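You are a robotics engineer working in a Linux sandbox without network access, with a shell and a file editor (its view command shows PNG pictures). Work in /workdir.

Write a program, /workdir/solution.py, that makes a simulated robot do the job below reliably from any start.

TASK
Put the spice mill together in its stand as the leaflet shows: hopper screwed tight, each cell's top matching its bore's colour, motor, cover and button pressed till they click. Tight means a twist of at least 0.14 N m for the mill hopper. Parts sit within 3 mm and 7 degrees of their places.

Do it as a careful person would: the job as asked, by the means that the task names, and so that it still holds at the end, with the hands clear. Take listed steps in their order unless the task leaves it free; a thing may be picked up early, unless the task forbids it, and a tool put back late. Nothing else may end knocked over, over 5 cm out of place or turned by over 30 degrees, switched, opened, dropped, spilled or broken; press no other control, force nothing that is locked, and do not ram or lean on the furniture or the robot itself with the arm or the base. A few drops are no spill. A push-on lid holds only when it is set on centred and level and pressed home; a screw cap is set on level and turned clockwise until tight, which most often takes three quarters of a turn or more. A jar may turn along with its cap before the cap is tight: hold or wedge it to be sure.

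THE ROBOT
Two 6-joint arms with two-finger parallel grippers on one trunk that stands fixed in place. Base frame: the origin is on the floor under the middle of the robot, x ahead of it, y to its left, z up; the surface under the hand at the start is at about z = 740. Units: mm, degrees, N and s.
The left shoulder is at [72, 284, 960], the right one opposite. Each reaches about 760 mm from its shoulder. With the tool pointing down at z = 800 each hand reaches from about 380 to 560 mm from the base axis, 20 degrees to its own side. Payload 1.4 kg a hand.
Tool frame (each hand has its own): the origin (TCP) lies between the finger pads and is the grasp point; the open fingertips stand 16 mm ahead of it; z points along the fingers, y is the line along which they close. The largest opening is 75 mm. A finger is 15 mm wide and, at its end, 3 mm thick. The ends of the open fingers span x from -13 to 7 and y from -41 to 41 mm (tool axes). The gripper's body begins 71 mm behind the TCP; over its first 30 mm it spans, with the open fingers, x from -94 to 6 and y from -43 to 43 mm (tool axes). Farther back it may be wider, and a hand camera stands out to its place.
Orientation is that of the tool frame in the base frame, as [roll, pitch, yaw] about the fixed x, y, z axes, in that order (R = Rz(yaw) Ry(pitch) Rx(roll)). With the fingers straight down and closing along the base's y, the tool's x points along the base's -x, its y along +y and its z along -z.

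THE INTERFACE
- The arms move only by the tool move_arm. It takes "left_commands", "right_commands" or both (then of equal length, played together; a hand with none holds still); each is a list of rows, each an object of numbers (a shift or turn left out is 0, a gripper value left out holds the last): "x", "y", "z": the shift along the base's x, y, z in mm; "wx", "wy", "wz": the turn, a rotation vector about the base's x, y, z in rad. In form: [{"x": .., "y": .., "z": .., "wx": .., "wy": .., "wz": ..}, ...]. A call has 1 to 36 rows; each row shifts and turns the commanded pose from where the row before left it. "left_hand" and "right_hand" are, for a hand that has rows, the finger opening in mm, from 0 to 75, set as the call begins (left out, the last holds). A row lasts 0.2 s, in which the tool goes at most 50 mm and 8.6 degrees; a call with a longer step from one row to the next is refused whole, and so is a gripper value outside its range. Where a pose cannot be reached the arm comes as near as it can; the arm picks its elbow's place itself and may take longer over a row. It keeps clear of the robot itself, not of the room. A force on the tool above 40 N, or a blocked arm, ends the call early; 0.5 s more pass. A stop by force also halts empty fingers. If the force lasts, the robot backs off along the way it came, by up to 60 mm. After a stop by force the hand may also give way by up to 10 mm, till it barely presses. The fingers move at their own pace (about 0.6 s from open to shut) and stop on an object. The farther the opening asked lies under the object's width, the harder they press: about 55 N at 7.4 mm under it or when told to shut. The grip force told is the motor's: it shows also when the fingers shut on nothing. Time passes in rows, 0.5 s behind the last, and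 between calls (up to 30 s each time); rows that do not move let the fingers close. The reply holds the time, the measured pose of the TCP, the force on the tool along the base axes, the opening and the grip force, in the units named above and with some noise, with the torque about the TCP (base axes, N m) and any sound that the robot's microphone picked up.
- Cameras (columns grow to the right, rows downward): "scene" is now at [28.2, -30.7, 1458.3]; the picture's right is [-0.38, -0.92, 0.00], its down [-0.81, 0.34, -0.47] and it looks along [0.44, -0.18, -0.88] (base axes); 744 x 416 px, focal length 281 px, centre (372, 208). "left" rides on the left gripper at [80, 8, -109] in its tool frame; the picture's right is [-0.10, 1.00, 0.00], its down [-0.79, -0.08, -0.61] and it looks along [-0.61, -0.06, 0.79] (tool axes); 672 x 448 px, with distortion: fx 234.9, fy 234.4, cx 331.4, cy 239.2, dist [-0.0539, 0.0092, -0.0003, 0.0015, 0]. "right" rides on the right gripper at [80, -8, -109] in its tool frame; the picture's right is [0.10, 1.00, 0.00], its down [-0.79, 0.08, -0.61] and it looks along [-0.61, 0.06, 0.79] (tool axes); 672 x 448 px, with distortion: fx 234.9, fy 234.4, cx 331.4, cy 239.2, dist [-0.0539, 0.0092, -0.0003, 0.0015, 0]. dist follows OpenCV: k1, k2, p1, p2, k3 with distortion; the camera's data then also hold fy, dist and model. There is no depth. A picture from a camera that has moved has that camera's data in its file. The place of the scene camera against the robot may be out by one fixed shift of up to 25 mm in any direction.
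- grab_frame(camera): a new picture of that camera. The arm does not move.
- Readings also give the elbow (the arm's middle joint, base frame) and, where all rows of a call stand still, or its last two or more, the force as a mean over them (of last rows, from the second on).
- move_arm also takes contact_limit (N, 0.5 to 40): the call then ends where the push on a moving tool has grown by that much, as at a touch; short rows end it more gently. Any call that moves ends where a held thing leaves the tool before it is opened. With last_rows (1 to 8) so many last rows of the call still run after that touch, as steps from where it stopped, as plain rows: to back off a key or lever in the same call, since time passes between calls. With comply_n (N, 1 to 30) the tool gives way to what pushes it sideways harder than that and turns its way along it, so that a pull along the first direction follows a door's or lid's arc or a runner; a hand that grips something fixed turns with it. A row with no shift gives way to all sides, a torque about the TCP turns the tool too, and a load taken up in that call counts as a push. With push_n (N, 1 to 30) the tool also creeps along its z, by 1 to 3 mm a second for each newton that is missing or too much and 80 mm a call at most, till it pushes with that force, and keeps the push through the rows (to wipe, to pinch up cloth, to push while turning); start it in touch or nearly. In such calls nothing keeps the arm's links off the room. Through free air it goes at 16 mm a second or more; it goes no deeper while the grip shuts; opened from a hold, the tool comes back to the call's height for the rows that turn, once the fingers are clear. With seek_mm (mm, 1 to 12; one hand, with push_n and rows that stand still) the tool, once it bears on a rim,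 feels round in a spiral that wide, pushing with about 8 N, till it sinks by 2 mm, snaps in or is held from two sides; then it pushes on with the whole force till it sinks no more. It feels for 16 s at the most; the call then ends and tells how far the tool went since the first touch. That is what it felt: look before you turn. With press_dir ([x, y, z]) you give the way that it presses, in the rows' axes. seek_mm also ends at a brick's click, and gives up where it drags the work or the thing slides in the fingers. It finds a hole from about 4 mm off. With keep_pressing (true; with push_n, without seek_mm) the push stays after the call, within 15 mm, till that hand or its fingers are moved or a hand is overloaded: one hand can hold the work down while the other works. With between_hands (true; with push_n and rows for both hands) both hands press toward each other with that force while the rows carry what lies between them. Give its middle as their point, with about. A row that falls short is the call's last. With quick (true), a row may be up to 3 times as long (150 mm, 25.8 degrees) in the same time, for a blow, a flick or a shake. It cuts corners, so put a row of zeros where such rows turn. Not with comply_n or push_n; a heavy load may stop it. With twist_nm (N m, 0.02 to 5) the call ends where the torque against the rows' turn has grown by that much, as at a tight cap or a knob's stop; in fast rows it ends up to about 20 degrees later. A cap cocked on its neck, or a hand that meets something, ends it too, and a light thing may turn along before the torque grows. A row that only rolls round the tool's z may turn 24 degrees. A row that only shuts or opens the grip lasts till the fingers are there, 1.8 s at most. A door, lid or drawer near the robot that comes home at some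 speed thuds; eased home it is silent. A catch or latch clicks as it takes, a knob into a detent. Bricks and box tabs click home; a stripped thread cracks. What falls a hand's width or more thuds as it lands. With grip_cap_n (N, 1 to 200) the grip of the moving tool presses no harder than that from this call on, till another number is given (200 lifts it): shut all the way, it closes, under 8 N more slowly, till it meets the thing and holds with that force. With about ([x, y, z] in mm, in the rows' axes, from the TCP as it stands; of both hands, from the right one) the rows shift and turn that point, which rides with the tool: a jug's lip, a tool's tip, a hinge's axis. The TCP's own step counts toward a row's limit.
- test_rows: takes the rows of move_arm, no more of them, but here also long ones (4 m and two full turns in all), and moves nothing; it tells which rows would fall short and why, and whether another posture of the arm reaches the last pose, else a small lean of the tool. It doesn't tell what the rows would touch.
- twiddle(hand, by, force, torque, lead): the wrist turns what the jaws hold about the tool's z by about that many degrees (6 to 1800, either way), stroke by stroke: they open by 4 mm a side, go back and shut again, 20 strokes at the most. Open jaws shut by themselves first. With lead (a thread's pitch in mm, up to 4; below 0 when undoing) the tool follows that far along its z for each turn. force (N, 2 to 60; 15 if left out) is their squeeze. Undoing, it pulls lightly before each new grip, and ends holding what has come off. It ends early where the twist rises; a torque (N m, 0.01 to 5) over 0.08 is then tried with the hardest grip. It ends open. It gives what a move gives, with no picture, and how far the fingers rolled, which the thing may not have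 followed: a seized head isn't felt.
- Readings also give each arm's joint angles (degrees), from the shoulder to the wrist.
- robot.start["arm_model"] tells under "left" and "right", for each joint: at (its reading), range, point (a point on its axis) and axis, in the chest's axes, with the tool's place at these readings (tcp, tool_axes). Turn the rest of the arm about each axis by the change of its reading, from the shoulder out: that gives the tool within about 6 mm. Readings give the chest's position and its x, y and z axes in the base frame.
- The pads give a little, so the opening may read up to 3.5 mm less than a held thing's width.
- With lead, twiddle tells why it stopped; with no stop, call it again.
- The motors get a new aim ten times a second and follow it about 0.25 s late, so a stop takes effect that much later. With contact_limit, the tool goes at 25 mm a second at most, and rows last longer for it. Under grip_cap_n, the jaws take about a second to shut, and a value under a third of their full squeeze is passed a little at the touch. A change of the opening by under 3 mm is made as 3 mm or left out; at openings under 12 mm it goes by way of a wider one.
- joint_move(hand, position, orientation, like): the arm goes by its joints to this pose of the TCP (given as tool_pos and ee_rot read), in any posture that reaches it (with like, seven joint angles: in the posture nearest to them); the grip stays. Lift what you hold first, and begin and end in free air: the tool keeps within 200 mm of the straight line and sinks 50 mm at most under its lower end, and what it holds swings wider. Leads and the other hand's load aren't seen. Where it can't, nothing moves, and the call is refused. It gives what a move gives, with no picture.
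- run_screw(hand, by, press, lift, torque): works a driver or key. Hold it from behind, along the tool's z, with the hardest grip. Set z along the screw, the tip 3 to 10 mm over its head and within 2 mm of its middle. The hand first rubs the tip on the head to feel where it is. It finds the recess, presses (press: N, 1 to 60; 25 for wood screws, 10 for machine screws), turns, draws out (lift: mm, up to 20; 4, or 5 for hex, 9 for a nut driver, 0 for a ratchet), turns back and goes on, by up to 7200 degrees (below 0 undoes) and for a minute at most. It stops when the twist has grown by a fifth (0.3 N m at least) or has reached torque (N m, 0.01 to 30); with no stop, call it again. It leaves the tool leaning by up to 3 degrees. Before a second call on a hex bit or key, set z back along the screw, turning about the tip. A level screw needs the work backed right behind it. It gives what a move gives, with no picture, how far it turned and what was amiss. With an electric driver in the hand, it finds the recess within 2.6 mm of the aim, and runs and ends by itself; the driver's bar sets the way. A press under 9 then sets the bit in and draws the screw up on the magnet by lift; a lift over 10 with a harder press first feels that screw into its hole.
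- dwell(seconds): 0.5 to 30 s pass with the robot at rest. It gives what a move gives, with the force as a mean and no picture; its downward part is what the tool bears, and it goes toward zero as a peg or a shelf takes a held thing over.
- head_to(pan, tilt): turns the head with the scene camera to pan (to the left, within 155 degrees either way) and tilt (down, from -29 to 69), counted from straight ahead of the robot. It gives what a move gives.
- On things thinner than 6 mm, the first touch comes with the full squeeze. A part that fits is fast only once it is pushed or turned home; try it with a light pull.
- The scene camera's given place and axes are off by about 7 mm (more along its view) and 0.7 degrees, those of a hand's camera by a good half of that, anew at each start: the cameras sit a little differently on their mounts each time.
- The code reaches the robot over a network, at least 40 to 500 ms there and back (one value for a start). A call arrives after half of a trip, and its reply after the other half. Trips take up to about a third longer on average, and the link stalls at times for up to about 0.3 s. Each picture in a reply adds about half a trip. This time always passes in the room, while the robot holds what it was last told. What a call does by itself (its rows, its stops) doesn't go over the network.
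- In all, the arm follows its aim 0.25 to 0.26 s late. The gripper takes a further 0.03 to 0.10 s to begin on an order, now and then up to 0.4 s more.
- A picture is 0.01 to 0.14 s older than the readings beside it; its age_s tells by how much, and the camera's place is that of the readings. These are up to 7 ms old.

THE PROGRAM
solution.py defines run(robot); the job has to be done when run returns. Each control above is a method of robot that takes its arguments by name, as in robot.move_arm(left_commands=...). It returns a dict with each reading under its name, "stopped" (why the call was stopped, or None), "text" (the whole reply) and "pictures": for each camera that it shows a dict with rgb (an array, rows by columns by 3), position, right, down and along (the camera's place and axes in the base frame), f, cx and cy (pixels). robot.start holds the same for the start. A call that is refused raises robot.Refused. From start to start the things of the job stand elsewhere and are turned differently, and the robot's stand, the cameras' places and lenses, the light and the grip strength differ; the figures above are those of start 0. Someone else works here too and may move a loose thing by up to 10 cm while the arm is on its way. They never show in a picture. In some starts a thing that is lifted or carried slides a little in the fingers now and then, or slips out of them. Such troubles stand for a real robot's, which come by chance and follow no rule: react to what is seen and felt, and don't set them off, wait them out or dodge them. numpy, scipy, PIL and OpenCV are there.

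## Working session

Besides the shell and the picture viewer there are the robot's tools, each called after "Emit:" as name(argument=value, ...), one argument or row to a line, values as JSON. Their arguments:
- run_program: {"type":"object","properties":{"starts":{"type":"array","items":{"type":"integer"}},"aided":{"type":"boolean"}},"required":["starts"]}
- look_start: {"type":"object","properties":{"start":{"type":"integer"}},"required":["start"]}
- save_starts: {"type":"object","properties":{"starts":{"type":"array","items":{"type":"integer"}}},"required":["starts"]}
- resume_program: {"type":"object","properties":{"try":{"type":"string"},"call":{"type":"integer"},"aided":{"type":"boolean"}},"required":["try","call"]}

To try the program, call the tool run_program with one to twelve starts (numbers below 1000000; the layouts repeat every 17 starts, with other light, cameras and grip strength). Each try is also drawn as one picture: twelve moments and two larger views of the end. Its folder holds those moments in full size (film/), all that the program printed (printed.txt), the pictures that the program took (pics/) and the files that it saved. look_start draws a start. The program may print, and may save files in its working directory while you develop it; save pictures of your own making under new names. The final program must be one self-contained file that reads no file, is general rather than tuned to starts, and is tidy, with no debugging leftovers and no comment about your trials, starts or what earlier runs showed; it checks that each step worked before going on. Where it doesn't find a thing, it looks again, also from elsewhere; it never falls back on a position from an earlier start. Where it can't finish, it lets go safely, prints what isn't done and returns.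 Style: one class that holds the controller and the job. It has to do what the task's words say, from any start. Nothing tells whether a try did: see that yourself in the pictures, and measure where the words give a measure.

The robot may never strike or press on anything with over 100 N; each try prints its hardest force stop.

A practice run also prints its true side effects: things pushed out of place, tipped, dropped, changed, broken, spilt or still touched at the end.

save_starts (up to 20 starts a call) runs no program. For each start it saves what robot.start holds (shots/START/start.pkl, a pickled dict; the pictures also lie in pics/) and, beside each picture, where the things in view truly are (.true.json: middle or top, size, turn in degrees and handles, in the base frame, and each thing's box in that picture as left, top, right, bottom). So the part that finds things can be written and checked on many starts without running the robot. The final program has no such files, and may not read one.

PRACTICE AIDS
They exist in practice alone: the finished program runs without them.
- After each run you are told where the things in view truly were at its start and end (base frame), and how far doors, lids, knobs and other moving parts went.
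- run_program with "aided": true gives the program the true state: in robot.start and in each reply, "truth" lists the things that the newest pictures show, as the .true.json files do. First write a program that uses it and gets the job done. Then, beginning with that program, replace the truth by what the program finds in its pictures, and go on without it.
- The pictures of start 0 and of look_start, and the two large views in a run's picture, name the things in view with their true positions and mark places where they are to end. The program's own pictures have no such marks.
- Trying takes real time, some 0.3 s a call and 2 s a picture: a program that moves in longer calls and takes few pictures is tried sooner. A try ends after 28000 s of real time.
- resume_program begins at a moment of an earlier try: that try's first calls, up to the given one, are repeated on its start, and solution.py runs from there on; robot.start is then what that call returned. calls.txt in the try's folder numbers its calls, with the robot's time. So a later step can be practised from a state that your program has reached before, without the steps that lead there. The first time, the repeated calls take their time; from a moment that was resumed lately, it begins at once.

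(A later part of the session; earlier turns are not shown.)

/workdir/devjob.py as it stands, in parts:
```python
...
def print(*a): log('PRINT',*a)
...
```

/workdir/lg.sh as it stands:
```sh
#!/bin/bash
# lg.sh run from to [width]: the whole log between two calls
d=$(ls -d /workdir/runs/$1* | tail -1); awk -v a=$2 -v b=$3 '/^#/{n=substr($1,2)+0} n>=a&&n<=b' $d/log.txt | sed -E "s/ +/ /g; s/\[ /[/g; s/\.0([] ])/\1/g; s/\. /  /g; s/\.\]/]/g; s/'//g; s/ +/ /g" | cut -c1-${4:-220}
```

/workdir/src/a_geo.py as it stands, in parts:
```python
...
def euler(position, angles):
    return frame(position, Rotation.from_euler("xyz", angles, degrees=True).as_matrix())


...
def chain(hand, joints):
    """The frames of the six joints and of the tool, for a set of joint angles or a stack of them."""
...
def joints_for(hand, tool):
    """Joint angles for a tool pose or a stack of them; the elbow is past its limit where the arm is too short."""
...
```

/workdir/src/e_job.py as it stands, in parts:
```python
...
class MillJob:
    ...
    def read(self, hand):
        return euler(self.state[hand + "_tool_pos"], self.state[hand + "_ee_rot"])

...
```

View /workdir/tmp/a.png

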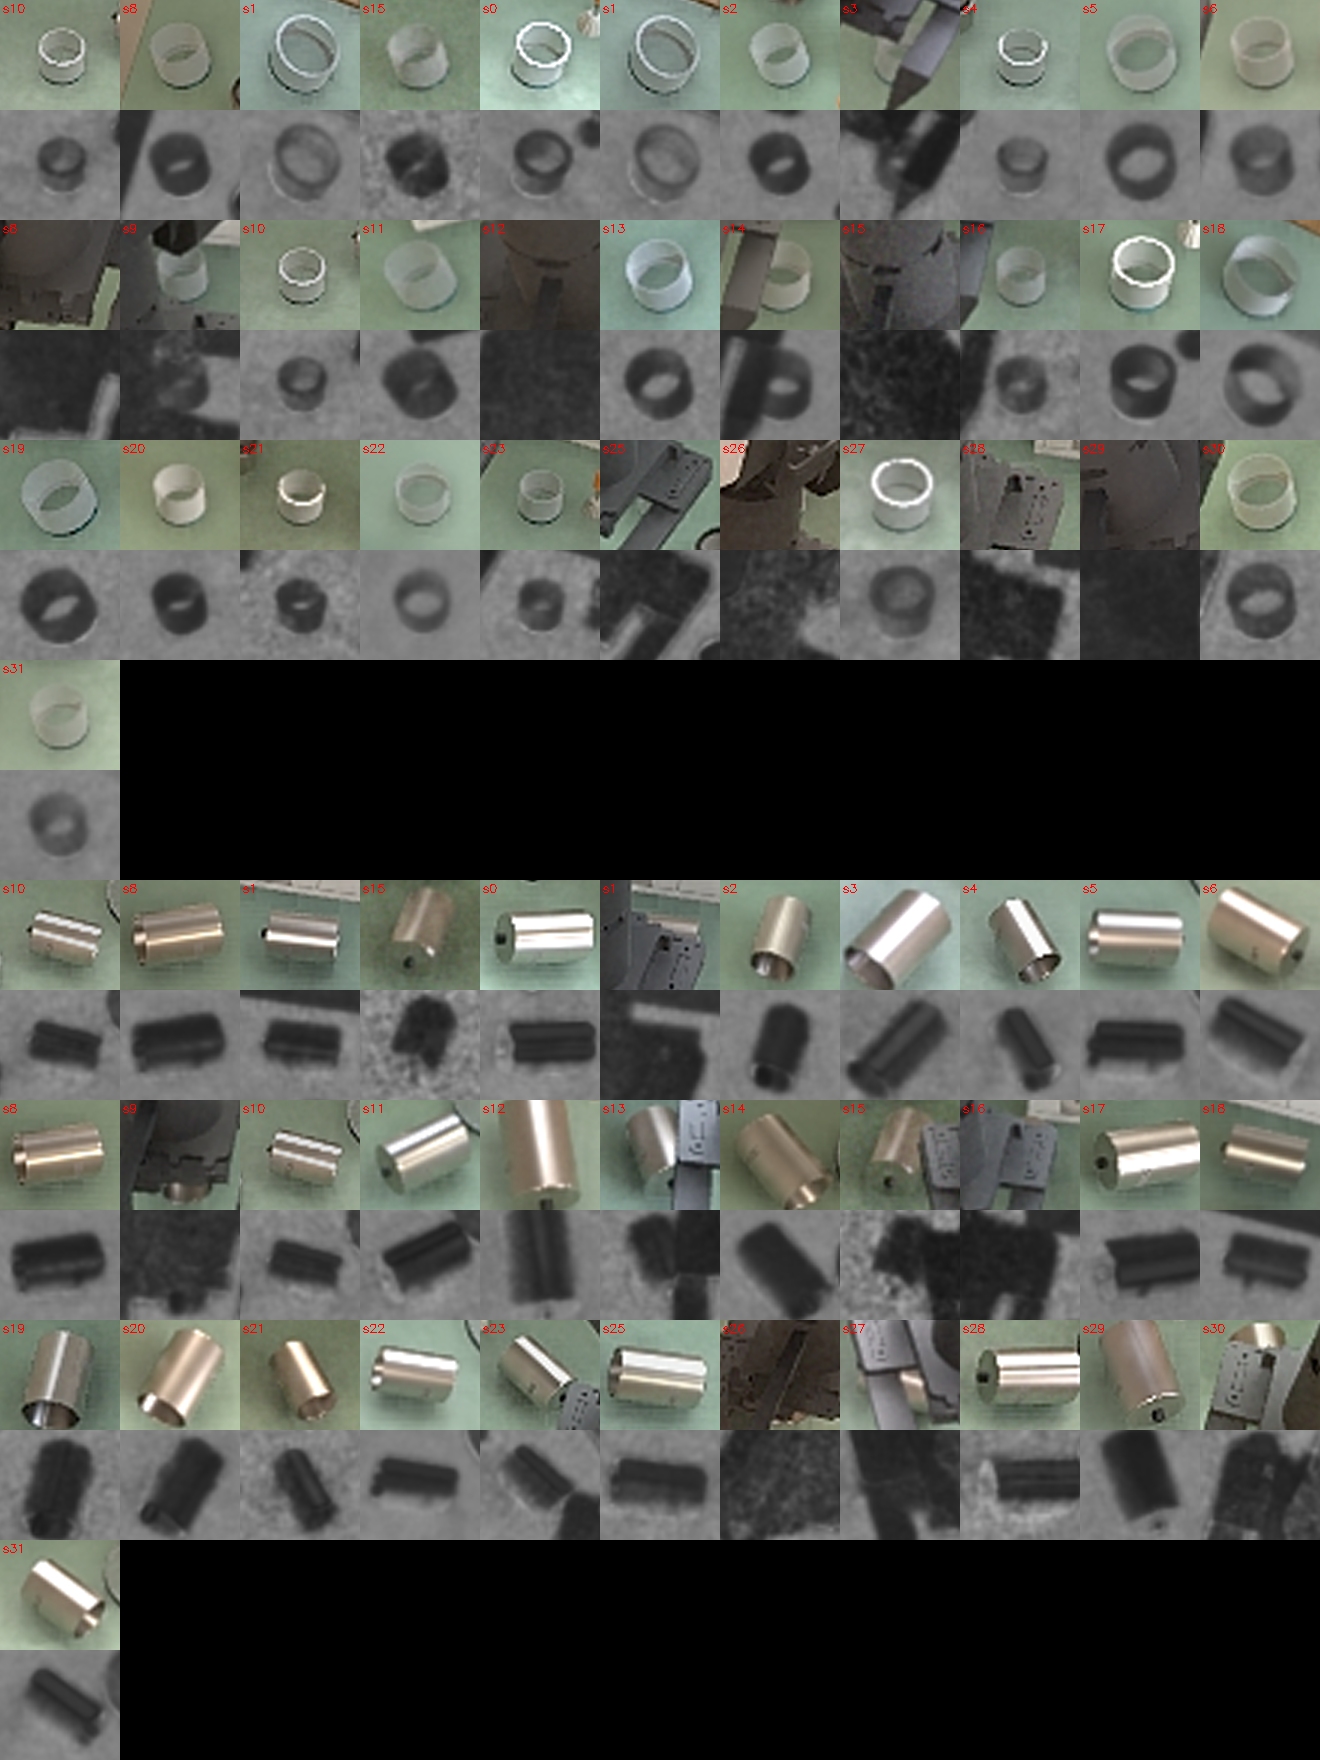

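```bash
cd /workdir && ./lg.sh 035_start5 314 324 210 | grep -v -e grab | cut -c1-210; cat > tmp/c4.py <<'E'
exec(open('dev.py').read())
for hand,pos,e in (('left',[307.0,89.5,775.3],[-179.7,-16.6,51.4]),('left',[322.2,73.4,768.8],[175.8,-15.5,51.9]),('right',[296.4,-51.5,913.1],[177.6,69.7,-162.4])):
    T=euler(pos,e); j=joints_for(hand,T); print(j); print(chain(hand,j)[:,:3,3].round())
E
python tmp/c4.py; grep -c "leant" runs/03*/log.txt | grep -v ":0"; ./lg.sh 035_start5 440 443 300 | cut -c1-300
```

```text
#314 t619 left=7 left_hand=75 [314.8 107.3 824.5] [178.4 6.9 -128.7] F[0.04 0.16 -0.39] T[-0.05 -0.04 0] g74.6/0.1
 plan cell2 left pitch -20 yaw -128 0.0s
#315 t626 left=30 left_hand=75 [298.3 88.2 822.6] [-176.9 -17.2 51] F[-0.89 1.29 0.33] T[-0.07 0.01 -0.02] g74.6/0.0
 locate left [cell2] m 0.88 moved [-2 1.6 -0 ] axis [35.2 45.2 -0 ] truth [318 108 747] t90 y-40 est-truth [0.6 2.8 -0 ] err [1.1 -4.8 4.4 0.3 -3.7 0.4]
 plan cell2 left pitch -20 yaw -128 0.0s
#317 t629 left=6 left_hand=30 [301.7 91.7 793.3] [-177.5 -17.2 50.8] F[-0.45 -0.03 0.35] T[0.02 0 0.03] g30.0/0.0
 locate left [cell2] m 0.84 moved [0.3 0.3 -0.2] axis [35.1 45.3 -0 ] truth [318 108 747] t90 y-40 est-truth [0.9 3.2 -0.2] err [0.9 -5.1 5.8 0.3 -3.7 0.4]
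#319 t630 left=3 [307 89.5 775.3] [-179.7 -16.6 51.4] F[-0.7 -0.3 2.1] T[-0.1 0.01 0.03] g30.0/0 the left forearm leant on something, up to 8 N
#320 t632 left=7 contact_limit=12 [322.2 73.4 768.8] [175.8 -15.5 51.9] F[-2.6 4.2 2.2] T[-0.22 -0.23 -0.48] g29.3/0 the left forearm leant on something, up to 36 N hardest press of base, trunk or arm so far: 3
#321 t633 left=1 left_hand=30 [322.2 73.4 768.8] [175.8 -15.5 51.9] F[-3.12 5.1 2.52] T[-0.28 -0.2 -0.46] g29.3/0.1 the left forearm leant on something, up to 16 N hardest press of base, trunk or arm so far: 35
#322 t635 left=5 [295 98.7 814.6] [-175.5 -18.3 50.6] F[0 -0.2 -0.2] T[0 -0.05 0] g30.0/0 the left forearm leant on something, up to 16 N hardest press of base, trunk or arm so far: 35 N
 AT take < fetch < insert
PRINT cell2: the fingers did not close on the cell
STEP cell2_322 real 600 cpu 63
#323 t642 left=30 left_hand=75 [136 537.1 1016.6] [-179.8 -2.2 -105.7] F[0 0.9 -0.1] T[0.03 0 -0.03] g74.9/0 hardest press of base, trunk or arm so far: 35 N
 DETECT 0s scene lost [] button [493 164] [3.2 2 -0 ]; cell3 [427 -12] [1.1 2.3 0 ]; cover [592 -179] [5.5 9.8 0.5]; cell2 [321 112] [3.5 3.6 -0.2]
 plan cell2 left pitch -20 yaw -128 0.0s
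[ 55.71  34.92 114.59  35.8  105.75 -72.12]
[[  60.  300.  960.]
 [  71.  283.  960.]
 [ 156.  159. 1176.]
 [ 256.   13.  996.]
 [ 252.   19.  922.]
 [ 258.   27.  888.]
 [ 307.   89.  775.]]
[ 55.28  36.18 113.84  30.5  106.04 -73.32]
[[  60.  300.  960.]
 [  71.  284.  960.]
 [ 160.  155. 1173.]
 [ 259.   12.  991.]
 [ 259.   13.  917.]
 [ 267.   18.  883.]
 [ 322.   73.  769.]]
[ 62.33  -9.21 157.08 -31.37 129.03  18.32]
[[  60. -300.  960.]
 [  69. -282.  960.]
 [  50. -320. 1221.]
 [ 134. -159. 1045.]
 [ 165. -101. 1012.]
 [ 196.  -89. 1000.]
 [ 296.  -51.  913.]]
runs/035_start5/log.txt:4
#440 t853 right=36 contact_limit=4 [296.4 -51.5 913.1] [177.6 69.7 -162.4] F[-0.8 -0.4 0.8] T[-0.01 -0.01 -0.02] g50.2/52.1 hardest press of base, trunk or arm so far: 35 N
#441 t854 right=2 contact_limit=4 [296.3 -51.5 913.1] [177.6 69.7 -162.4] F[0.2 0.8 -0.1] T[-0.02 0.02 0] g50.2/51.8 hardest press of base, trunk or arm so far: 35 N
#442 t860 right=26 contact_limit=4 [296.3 -51.5 913] [177.6 69.7 -162.4] F[-0.8 0 -0.5] T[0.02 0.03 0] g50.2/51.6 hardest press of base, trunk or arm so far: 35 N
 SINK needed 50.8 gone 17.4
#443 t861 right=5 [296.4 -50.2 928.7] [177.4 70 -162.7] F[-0.2 0.2 -0.1] T[0.01 0 0.02] g50.2/51.4 hardest press of base, trunk or arm so far: 35 N
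```

```bash
cd /workdir && wc -l src/*.py devjob.py && cat mk.sh && cat src/a_geo.py src/b_vis.py
```

```text
  148 src/a_geo.py
  316 src/b_vis.py
  148 src/c_find.py
  101 src/d_plan.py
  834 src/e_job.py
   79 devjob.py
 1626 total
#!/bin/bash
# mk.sh ['extra python']: development build
cd /workdir; cat src/[a-e]_*.py devjob.py > solution.py; echo "$1" >> solution.py; python -m pyflakes solution.py 2>/dev/null | grep -v "imported but unused"; python -c "import ast;ast.parse(open('solution.py').read())"
from types import SimpleNamespace

import cv2
import numpy as np
from scipy import ndimage
from scipy.spatial.transform import Rotation

HANDS = ("left", "right")
TABLE = 740.0
UP = np.array([0.0, 0.0, 1.0])
inv = np.linalg.inv
norm = np.linalg.norm


# ---------------------------------------------------------------- frames (4 x 4, mm and degrees)

def frame(position=(0, 0, 0), axes=np.eye(3)):
    result = np.eye(4)
    result[:3, :3], result[:3, 3] = axes, position
    return result


def shift(x=0.0, y=0.0, z=0.0):
    return frame((x, y, z))


def turn(x=0.0, y=0.0, z=0.0):
    """The turn given by a rotation vector."""
    return frame(axes=cv2.Rodrigues(np.radians([float(x), float(y), float(z)]))[0])


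def euler(position, angles):
    return frame(position, Rotation.from_euler("xyz", angles, degrees=True).as_matrix())


def apply(pose, points):
    """Points carried by a pose, or by each of a stack of poses."""
    turned = np.asarray(points, float) @ np.swapaxes(pose[..., :3, :3], -1, -2)
    return turned + (pose[:3, 3] if pose.ndim == 2 else pose[..., None, :3, 3])


def unit(vectors):
    return vectors / np.maximum(norm(vectors, axis=-1, keepdims=True), 1e-9)


def offset(start, end):
    """Shift and rotation vector that lead from one pose to another, in base axes."""
    rotation = Rotation.from_matrix(end[:3, :3] @ start[:3, :3].T)
    return np.r_[end[:3, 3] - start[:3, 3], rotation.as_rotvec(degrees=True)]


def moved(pose, step, pivot=None):
    """A pose shifted by step[:3] and turned by step[3:] about its origin or a pivot."""
    spin, result = Rotation.from_rotvec(step[..., 3:], degrees=True).as_matrix(), np.array(pose)
    result[..., :3, :3] = spin @ pose[..., :3, :3]
    result[..., :3, 3] += step[..., :3]
    if pivot is not None:
        result[:3, 3] += (spin - np.eye(3)) @ (pose[:3, 3] - pivot)
    return result


def swing(start, end):
    """The shortest rotation vector from one direction to another."""
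    across = np.cross(start, end)
    return unit(across) * np.degrees(np.arctan2(norm(across), start @ end))


def angle(one, other):
    return np.degrees(np.arctan2(norm(np.cross(one, other)), one @ other))


def heading(vector):
    return np.degrees(np.arctan2(vector[1], vector[0]))


def pointing(position, yaw=0.0, pitch=0.0, roll=0.0):
    """A tool pose with the fingers down, leaning by pitch towards the direction yaw."""
    return frame(position) @ turn(z=yaw) @ turn(y=180 - pitch) @ turn(z=roll)


# ---------------------------------------------------------------- the arms

MIRROR = {"right": np.eye(4), "left": np.diag([1.0, -1, 1, 1])}
SHOULDER = np.array([60.0, -300, 960])
LINKS = (((0, 0, 0), 2), ((20, 0, 0), 1), ((0, 0, 264), 1), ((-60, 0, 245), 1), ((0, 0, 74), 0), ((0, 35.35, 0), 1))
FLANGE = shift(44, 130.95, 0) @ turn(x=-90)
LOWEST = np.array([-148, -88, 20, -88, 2, -118])
HIGHEST = np.array([173, 118, 175, 88, 178, 118])


def chain(hand, joints):
    """The frames of the six joints and of the tool, for a set of joint angles or a stack of them."""
    joints = np.radians(joints)
    pose, frames = frame(SHOULDER), []
    for index, (link, axis) in enumerate(LINKS):
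        step, one, other = np.tile(frame(link), (*joints.shape[:-1], 1, 1)), (axis + 1) % 3, (axis + 2) % 3
        step[..., one, one] = step[..., other, other] = np.cos(joints[..., index])
        step[..., other, one], step[..., one, other] = np.sin(joints[..., index]), -np.sin(joints[..., index])
        pose = pose @ step
        frames.append(pose)
    return MIRROR[hand] @ np.stack(frames + [pose @ FLANGE], -3) @ MIRROR[hand]


def tool_at(hand, joints):
    return chain(hand, joints)[..., -1, :, :]


def joints_for(hand, tool):
    """Joint angles for a tool pose or a stack of them; the elbow is past its limit where the arm is too short."""
    tool = MIRROR[hand] @ tool @ MIRROR[hand] @ inv(FLANGE)
    axes = tool[..., :3, :3]
    x, y, z = np.moveaxis(tool[..., :3, 3] - 35.35 * axes[..., 1] - SHOULDER, -1, 0)
    base = np.arctan2(y, x)
    cos, sin = np.cos(base), np.sin(base)
    ahead = cos * axes[..., 0, 1] + sin * axes[..., 1, 1]
    side = cos[..., None] * axes[..., 1, :] - sin[..., None] * axes[..., 0, :]
    slope = np.arctan2(ahead, axes[..., 2, 1])
    r, z = np.hypot(x, y) - 20 - 74 * np.sin(slope), z - 74 * np.cos(slope)
    fore = np.hypot(60, 245)
    stretch = (r * r + z * z - 264 ** 2 - fore ** 2) / (2 * 264 * fore)
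    bend = np.arccos(np.clip(stretch, -1, 1))
    upper = np.arctan2(r, z) - np.arctan2(fore * np.sin(bend), 264 + fore * np.cos(bend))
    elbow = bend + np.arctan2(60, 245) - np.clip(stretch - 1, 0, 0.3)
    wrist = (slope - upper - elbow + np.pi) % (2 * np.pi) - np.pi
    return np.degrees(np.stack([base, upper, elbow, wrist, np.arccos(np.clip(side[..., 1], -1, 1)),
                                np.arctan2(side[..., 0], -side[..., 2])], -1))


def slack(hand, tool):
    """Degrees left to the nearest joint limit; negative out of reach."""
    joints = joints_for(hand, tool)
    return np.minimum(joints - LOWEST, HIGHEST - joints).min(-1)


def jacobian(hand, tool):
    """How the tool shifts and turns for each degree of each joint."""
    frames = chain(hand, joints_for(hand, tool))
    axes = np.stack([frames[..., index, :3, axis] for index, (_, axis) in enumerate(LINKS)], -2)
    levers = frames[..., 6:, :3, 3] - frames[..., :6, :3, 3]
    return np.swapaxes(np.concatenate([np.radians(np.cross(axes, levers)), axes], -1), -1, -2)


def error_map(hand, tool):
    """The error of a read tool pose per unit of six joint offsets and of six local shifts and turns."""
    usual = jacobian(hand, MIRROR[hand] @ pointing((430, -50, 800), 35) @ MIRROR[hand])
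    by_joints = jacobian(hand, tool) - usual * np.repeat([1, 0], 3)[:, None]
    return np.concatenate([by_joints, np.broadcast_to(np.eye(6), by_joints.shape)], -1)


# ---------------------------------------------------------------- the parts

COLOURS = {
    "table": (105, 130, 105), "black": (34, 37, 33), "grey": (74, 78, 77), "white": (195, 200, 182),
    "red": (148, 48, 38), "orange": (190, 108, 50), "teal": (35, 65, 57), "steel": (135, 133, 117),
    "clear": (122, 137, 121), "quarters": (0, 0, 0), "pale": (105, 106, 97), "maroon": (75, 26, 20),
    "wood": (112, 90, 59), "dull": (73, 86, 67),
}
MATERIAL = {name: index for index, name in enumerate(COLOURS)}
PALETTE = np.array(list(COLOURS.values()), float)
VAGUE = [MATERIAL[name] for name in ("table", "steel", "dull", "clear")]

# Turned outlines: radius, height and the material from there to the next point.
PROFILES = {
    "stand": [(0, 0, "grey"), (49.6, 0, "grey"), (50.1, 1.5, "grey"), (46.3, 22, "grey"), (28.5, 22, "black"),
              (26, 8, "grey"), (0, 8, "grey")],
    "foot": [(0, 0, "steel"), (25.5, 0, "dull"), (25.5, 36, "steel"), (21.7, 36, "black"), (21.6, 44, "black"),
             (19.5, 44, "black"), (19.4, 36.2, "steel"), (15.5, 6, "grey"), (0, 6, "grey")],
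    "cone": [(0, 0, "white"), (15, 0, "white"), (15, 5, "white"), (5.7, 20.2, "white"), (3, 20.2, "steel"),
             (3, 44, "orange"), (6, 44, "orange"), (6, 63, "orange"), (4.7, 66, "orange"), (0, 66, "orange")],
    "hopper": [(21.9, 40, "clear"), (25, 40, "clear"), (25, 5.7, "teal"), (25, 0, "teal")],
    "motor": [(0, 0, "black"), (20, 0, "black"), (21, 6.8, "black"), (24.6, 6.8, "black"), (24.6, 10.8, "black"),
              (22, 10.8, "black"), (22, 23.9, "quarters"), (22, 58, "quarters"), (0, 58, "quarters")],
    "cell": [(0, 0, "steel"), (4.8, 0, "white"), (7, 0, "white"), (7, 34.5, "red"), (7, 49, "red"),
             (2.2, 49, "steel"), (2.2, 50, "steel"), (0, 50, "steel")],
    "cover": [(0, 72, "black"), (23.5, 72, "black"), (23.5, 0, "steel"), (25.5, 0, "steel"), (25.5, 73.7, "steel"),
              (3.9, 73.7, "black"), (3.9, 82, "black"), (0, 82, "black")],
    "button": [(0, 0, "black"), (12, 0, "black"), (12, 13.6, "black"), (0, 14, "black")],
}
OUTLINES = {name: np.array([point[:2] for point in points], float) for name, points in PROFILES.items()}
SKINS = {name: np.array([MATERIAL[point[2]] for point in points]) for name, points in PROFILES.items()}
RADIUS = {name: outline[:, 0].max() for name, outline in OUTLINES.items()}
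HEIGHT = {name: outline[:, 1].max() for name, outline in OUTLINES.items()}
BORE_RADIUS = 7.8
BORES = 11.9 * np.array([[1, 0], [-1, 0], [0, 1], [0, -1]])     # in the motor's frame: two red, two white


def kind(name):
    return name.rstrip("0123456789")


def middle(name, pose):
    return apply(pose, [0, 0, HEIGHT[kind(name)] / 2])


def rims(name):
    """Points round the cylinder that holds a part, in its frame."""
    radius, height = RADIUS[kind(name)], HEIGHT[kind(name)]
    return np.array([(radius * np.cos(a), radius * np.sin(a), z) for a in np.arange(12) * np.pi / 6
                     for z in (0, height / 2, height)])


def cast(bodies, eye, rays):
    """Distance and material of the first surface on each ray; bodies are (name, pose) pairs."""
    nearest, material = np.full(len(rays), np.inf), np.zeros(len(rays), int)
    for name, pose in bodies:
        origin, along = apply(inv(pose), eye), rays @ pose[:3, :3]
        (r0, z0), (r1, z1) = OUTLINES[name][:-1].T, OUTLINES[name][1:].T
        z1 = z1 + 1e-3 * (z1 == z0)
        slope = (r1 - r0) / (z1 - z0)
        radius, growth = r0 + slope * (origin[2] - z0), slope * along[:, 2:]
        a = (along[:, :2] ** 2).sum(1)[:, None] - growth ** 2
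        b = (along[:, :2] @ origin[:2])[:, None] - radius * growth
        with np.errstate(all="ignore"):
            root = np.sqrt(b * b - a * (origin[:2] @ origin[:2] - radius ** 2))
            reach = np.stack([(-b - root) / a, (root - b) / a])
            share = (origin[2] + reach * along[:, 2:] - z0) / (z1 - z0)
            reach = np.where((share >= 0) & (share <= 1) & (reach > 0), reach, np.inf).min(0)
        first = np.flatnonzero(reach.min(1) < nearest)
        nearest[first], skin = reach[first].min(1), SKINS[name][reach[first].argmin(1)]
        if name == "motor":
            spot = origin[:2] + nearest[first, None] * along[first, :2]
            red = abs(spot[:, 0]) > abs(spot[:, 1])
            bore = norm(spot[:, None] - BORES, axis=2).min(1) < BORE_RADIUS
            shades = np.array([MATERIAL[shade] for shade in ("white", "red", "pale", "maroon")])
            skin = np.where(skin == MATERIAL["quarters"], shades[red + 2 * bore], skin)
        material[first] = skin
    return nearest, material


def wire(name, eye, pitch):
    """Points and tangents, about pitch apart, on a part's rims and on its silhouette as seen from eye."""
    points, tangents = [], []

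    def ring(radius, height, centre=(0, 0)):
        angles = np.linspace(0, 2 * np.pi, int(np.clip(2 * np.pi * radius / pitch, 6, 90)), endpoint=False)
        points.append(np.c_[centre + radius * np.c_[np.cos(angles), np.sin(angles)], np.full(len(angles), height)])
        tangents.append(np.c_[-np.sin(angles), np.cos(angles), 0 * angles])

    def line(bearing, low, high):
        ends = np.array([[r * np.cos(bearing), r * np.sin(bearing), z] for r, z in (low, high)])
        count = int(min(norm(ends[1] - ends[0]) / pitch, 30))
        points.append(ends[0] + (np.arange(count)[:, None] + 0.5) / max(count, 1) * (ends[1] - ends[0]))
        tangents.append(np.tile(unit(ends[1] - ends[0]), (count, 1)))

    outline, skin = OUTLINES[name], SKINS[name]
    for radius, height in outline[outline[:, 0] > 0]:
        ring(radius, height)
    for low, high in zip(outline, outline[1:]):
        if high[1] - low[1] > 2:
            touch = (low[0] + (high[0] - low[0]) / (high[1] - low[1]) * (eye[2] - low[1])) / max(norm(eye[:2]), 1e-6)
            for side in (-1, 1) if abs(touch) < 1 else ():
                line(np.arctan2(eye[1], eye[0]) + side * np.arccos(touch), low, high)
    if name == "motor":
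        for quarter, centre in enumerate(BORES):
            ring(BORE_RADIUS, HEIGHT[name], centre)
            line((quarter + 0.5) * np.pi / 2, outline[-3], outline[-2])
            line((quarter + 0.5) * np.pi / 2, (11, HEIGHT[name]), outline[-2])
    return np.vstack(points), np.vstack(tangents)


# ---------------------------------------------------------------- pictures

FINGER = np.array([[-47.1, 1.8, -31.7], [-5.9, -0.2, 15.45], [6.8, 0, 16.1], [6.46, 2.86, 16.26],
                   [6.6, 7.5, -10.55], [6.9, 23.9, -50.6], [8, 26, -62], [-75, 3, -62]])
PALM = np.array([[x, y, z] for x in (-94, 8) for y in (-46, 46) for z in (-62, -75)], float)


def finger(gap, side):
    return (FINGER + [0, gap / 2, 0]) * [1, side, 1]


def camera_pose(picture):
    axes = np.c_[picture["right"], picture["down"], picture["along"]]
    return frame(picture["position"], Rotation.from_matrix(axes).as_matrix())


def make_view(picture, pose):
    """A picture with its camera's pose, ready for matching."""
    rgb = np.asarray(picture["rgb"], np.float32)
    rgb = rgb * np.float32(115 / np.clip(np.median(rgb.mean(2)), 50, 160))
    blind = np.pad(np.zeros(np.subtract(rgb.shape[:2], 6), np.uint8), 3, constant_values=1)
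    return SimpleNamespace(
        pose=pose, eye=pose[:3, 3], rgb=rgb, sharp=cv2.GaussianBlur(rgb, (0, 0), 0.7), blind=blind,
        focal=np.array([picture["f"], picture.get("fy", picture["f"])]), size=np.array(rgb.shape[1::-1]),
        centre=np.array([picture["cx"], picture["cy"]]), lens=np.array(picture.get("dist", np.zeros(5)), float))


def project(view, points):
    local = (points - view.eye) @ view.pose[:3, :3]
    x, y = np.moveaxis(local[..., :2] / np.maximum(local[..., 2:], 5), -1, 0)
    k1, k2, p1, p2, _ = view.lens
    r = np.minimum(x * x + y * y, 6)
    gain = 1 + k1 * r + k2 * r * r
    bent = np.stack([x * gain + 2 * p1 * x * y + p2 * (r + 2 * x * x),
                     y * gain + 2 * p2 * x * y + p1 * (r + 2 * y * y)], -1)
    return view.centre + view.focal * bent


def rays_through(view, pixels):
    flat = ((np.reshape(pixels, (-1, 1, 2)) - view.centre) / view.focal).astype(float)
    flat = cv2.undistortPoints(flat, np.eye(3), view.lens)[:, 0]
    return unit(np.c_[flat, np.ones(len(flat))]) @ view.pose[:3, :3].T


def indices(view, pixels):
    """Row and column indices of pixels, kept inside the picture."""
    whole = np.clip(np.rint(pixels), 0, view.size - 1).astype(int)
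    return whole[..., 1], whole[..., 0]


def sees(view, points):
    return (view.blind[indices(view, project(view, points))] == 0) & ((points - view.eye) @ view.pose[:3, 2] > 20)


def hide(view, points, margin=2):
    """Mark the convex hull of points as not to be used."""
    hull = cv2.convexHull(np.rint(np.clip(project(view, points), -2000, 2000)).astype(np.int32))
    cv2.fillConvexPoly(view.blind, hull, 1)
    cv2.polylines(view.blind, [hull], True, 1, 2 * margin)


def edge_normals(view, points, tangents):
    pixels = project(view, points)
    return pixels, unit(project(view, points + 0.05 * tangents) - pixels)[:, ::-1] * [-1, 1]


def visible_edges(view, bodies, others=(), spacing=3.0):
    """Visible edge points of bodies, their pixels and normals, and the colour step expected across each."""
    points, tangents = [], []
    for name, pose in bodies:
        eye = apply(inv(pose), view.eye)
        spots, ways = wire(name, eye, spacing * norm(eye - [0, 0, HEIGHT[name] / 2]) / view.focal[0])
        points.append(apply(pose, spots))
        tangents.append(ways @ pose[:3, :3].T)
    points, tangents, scene = np.vstack(points), np.vstack(tangents), [*bodies, *others]
    sight = points - view.eye
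    shown = sees(view, points) & (cast(scene, view.eye, unit(sight))[0] > norm(sight, axis=1) - 0.7)
    points = points[shown]
    pixels, normals = edge_normals(view, points, tangents[shown])
    if not len(points):
        return points, pixels, normals, points
    before, after = (cast(scene, view.eye, rays_through(view, pixels + side * normals))[1] for side in (-1.2, 1.2))
    step = PALETTE[after] - PALETTE[before]
    step[np.isin(before, VAGUE) & np.isin(after, VAGUE)] = 0
    return points, pixels, normals, step


def response(gradient, step):
    """How strongly colour gradients answer to the steps expected there."""
    size = np.sqrt((gradient ** 2).sum(-1))
    return np.where(step.any(-1), np.maximum((gradient * unit(step)).sum(-1), 0.25 * size), 0.7 * size)


def nearest_edges(view, pixels, normals, step, span):
    """For each point, the offset along its normal to the likeliest edge, and that edge's strength (0 to 1)."""
    offsets = np.arange(-np.ceil(2 * span) - 1, np.ceil(2 * span) + 1.1, 0.5)
    spots = (pixels[:, None] + normals[:, None] * offsets[:, None]).astype(np.float32)
    colours = cv2.remap(view.sharp, spots[..., 0], spots[..., 1], cv2.INTER_CUBIC, None, cv2.BORDER_REPLICATE)
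    rise = response(colours[:, 2:] - colours[:, :-2], step[:, None])
    left, middle, right = rise[:, :-2], rise[:, 1:-1], rise[:, 2:]
    strength = middle ** 2 / (middle ** 2 + 8 ** 2) * (middle >= left) * (middle > right)
    place = offsets[2:-2] + 0.25 * np.clip((left - right) / np.minimum(left - 2 * middle + right, -1e-6), -1, 1)
    best = np.arange(len(pixels)), (strength * np.exp(-0.5 * (place / span) ** 2)).argmax(1)
    return place[best], strength[best]


def likely_shifts(view, points, normals, step, shifts, count):
    """The few well separated shifts of edge points that fit the picture best."""
    soft = cv2.GaussianBlur(view.rgb, (0, 0), 1.3)
    across, down = (cv2.Sobel(soft, cv2.CV_32F, *order) / 8 for order in ((1, 0), (0, 1)))
    some = slice(None, None, len(points) // 150 + 1)
    points, normals, step = points[some], normals[some].astype(np.float32), step[some].astype(np.float32)
    weight, scores = np.where(step.any(1), 1, 0.6), []
    for part in np.array_split(shifts, len(shifts) // 2000 + 1):
        at = indices(view, project(view, points + part[:, None]))
        rise = response(across[at] * normals[:, :1] + down[at] * normals[:, 1:], step)
        scores.append(np.where(view.blind[at], 0.3, rise / (rise + 7)) @ weight)
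    scores, best = np.concatenate(scores), []
    spots = points.mean(0) + shifts
    size = np.ptp(project(view, points), axis=0).max() / 2
    places = np.c_[project(view, spots), 2 * size * np.log(norm(spots - view.eye, axis=1))]
    for _ in range(count):
        best.append(shifts[scores.argmax()])
        scores[norm(places - places[scores.argmax()], axis=1) < 4] = -1
    return best


def shift_grid(view, point, spread):
    """Shifts of a point that cover a position covariance in steps of about two pixels."""
    distance = norm(point - view.eye)
    sight = (point - view.eye) / distance
    side = unit(np.cross(view.pose[:3, 1], sight))
    axes, steps = np.array([side, np.cross(sight, side), sight]), distance / view.focal[0] * np.array([2, 2, 10])
    counts = np.minimum(2.7 * np.sqrt(np.diag(axes @ spread @ axes.T)) / steps, 40).astype(int)
    shifts = np.stack(np.meshgrid(*(np.arange(-n, n + 1) for n in counts)), -1).reshape(-1, 3) * steps @ axes
    wider = spread + axes.T @ np.diag(steps ** 2 / 16) @ axes
    return shifts[((shifts @ inv(wider)) * shifts).sum(1) < 8]


def edge_slopes(view, points, normals, pivot):
    """How edge points move along their normals as their body shifts and turns about a pivot."""
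    pixels = project(view, points)
    slope = np.stack([((project(view, points + 0.01 * axis) - pixels) * normals).sum(1) for axis in np.eye(3)], 1)
    return 100 * np.c_[slope, np.radians(np.cross(points - pivot, slope))]


def refine(view, group, start, guess, pivot, prior, others, spans):
    """Pull a group of parts from a start onto the nearest edges: pose, match (0 to 1), merit, covariance."""
    pose, local = start, apply(inv(guess), pivot)
    for span in spans:
        points, pixels, normals, step = visible_edges(view, [(name, pose @ place) for name, place in group], others)
        if len(points) < 10:
            return pose, 0.0, -1.0, inv(prior)
        miss, strength = nearest_edges(view, pixels, normals, step, span)
        slopes, trust = edge_slopes(view, points, normals, apply(pose, local)), np.where(step.any(1), 1, 0.5)
        gone = offset(guess @ frame(local), pose @ frame(local))
        noise, change = max(0.45 * span, 0.4), np.zeros(6)
        for _ in range(4):
            rest = miss - slopes @ change
            weight = strength * trust / (noise ** 2 + rest ** 2) / 2
            information = slopes.T * weight @ slopes + prior
            change = np.linalg.solve(information, slopes.T @ (weight * miss) - prior @ gone)
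        pose = moved(pose, change, apply(pose, local))
    match = (strength * np.exp(-0.5 * (rest / 0.8) ** 2)) @ trust / trust.sum()
    return pose, match, match - 0.004 * gone @ prior @ gone, inv(information)


def fit(view, group, guess, spread, others=(), tries=6):
    """The pose of a rigid group of (name, pose in the group) near a guess, whose covariance is spread."""
    pivot = np.mean([apply(guess @ place, [0, 0, HEIGHT[name] / 2]) for name, place in group], 0)
    points, _, normals, step = visible_edges(view, [(name, guess @ place) for name, place in group], others)
    if len(points) < 10:
        return guess, 0.0, spread
    prior = inv(spread)
    starts = likely_shifts(view, points, normals, step, shift_grid(view, pivot, spread[:3, :3]), tries)
    fits = [refine(view, group, frame(start) @ guess, guess, pivot, prior, others, (3, 2, 1.5, 1))
            for start in starts]
    pose, match, _, spread = refine(view, group, max(fits, key=lambda fit: fit[2])[0], guess, pivot, prior,
                                         others, (1, 0.8))
    return pose, match, spread


def calibrate(view, gap):
    """The pose of a hand's camera in its tool frame, from the outline of the fingers."""
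    points, tangents = [], []
    for side in (-1, 1):
        corners = finger(gap, side)
        for low, high, count in zip(corners, corners[1:], (16, 3, 1, 8, 14)):
            points.append(low + np.linspace(0.1, 1, count + 2)[1:-1, None] * (high - low))
            tangents.append(np.tile(unit(high - low), (count, 1)))
    points, tangents = np.vstack(points), np.vstack(tangents)
    axes, step = view.pose[:3, :3], np.zeros_like(points)
    spread = axes @ np.diag([4.0, 4, 8]) ** 2 @ axes.T
    shifts = np.vstack([shift_grid(view, points.mean(0), spread) + axes @ [x, y, z]
                        for x in (0, 0.6) for y in (0, 0.6) for z in (-2, 0, 2)])
    error = likely_shifts(view, points, edge_normals(view, points, tangents)[1], step, shifts, 1)[0]
    for span in (1.5, 1, 1, 0.8):
        pixels, normals = edge_normals(view, points + error, tangents)
        miss, strength = nearest_edges(view, pixels, normals, step, span)
        slopes = edge_slopes(view, points + error, normals, view.eye)[:, :3]
        weight = strength / (0.15 * span ** 2 + miss ** 2)
        error = error + np.linalg.solve(slopes.T * weight @ slopes + inv(spread), slopes.T @ (weight * miss))
    return frame(-error) @ view.pose, np.mean(strength * np.exp(-0.5 * miss ** 2))
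```

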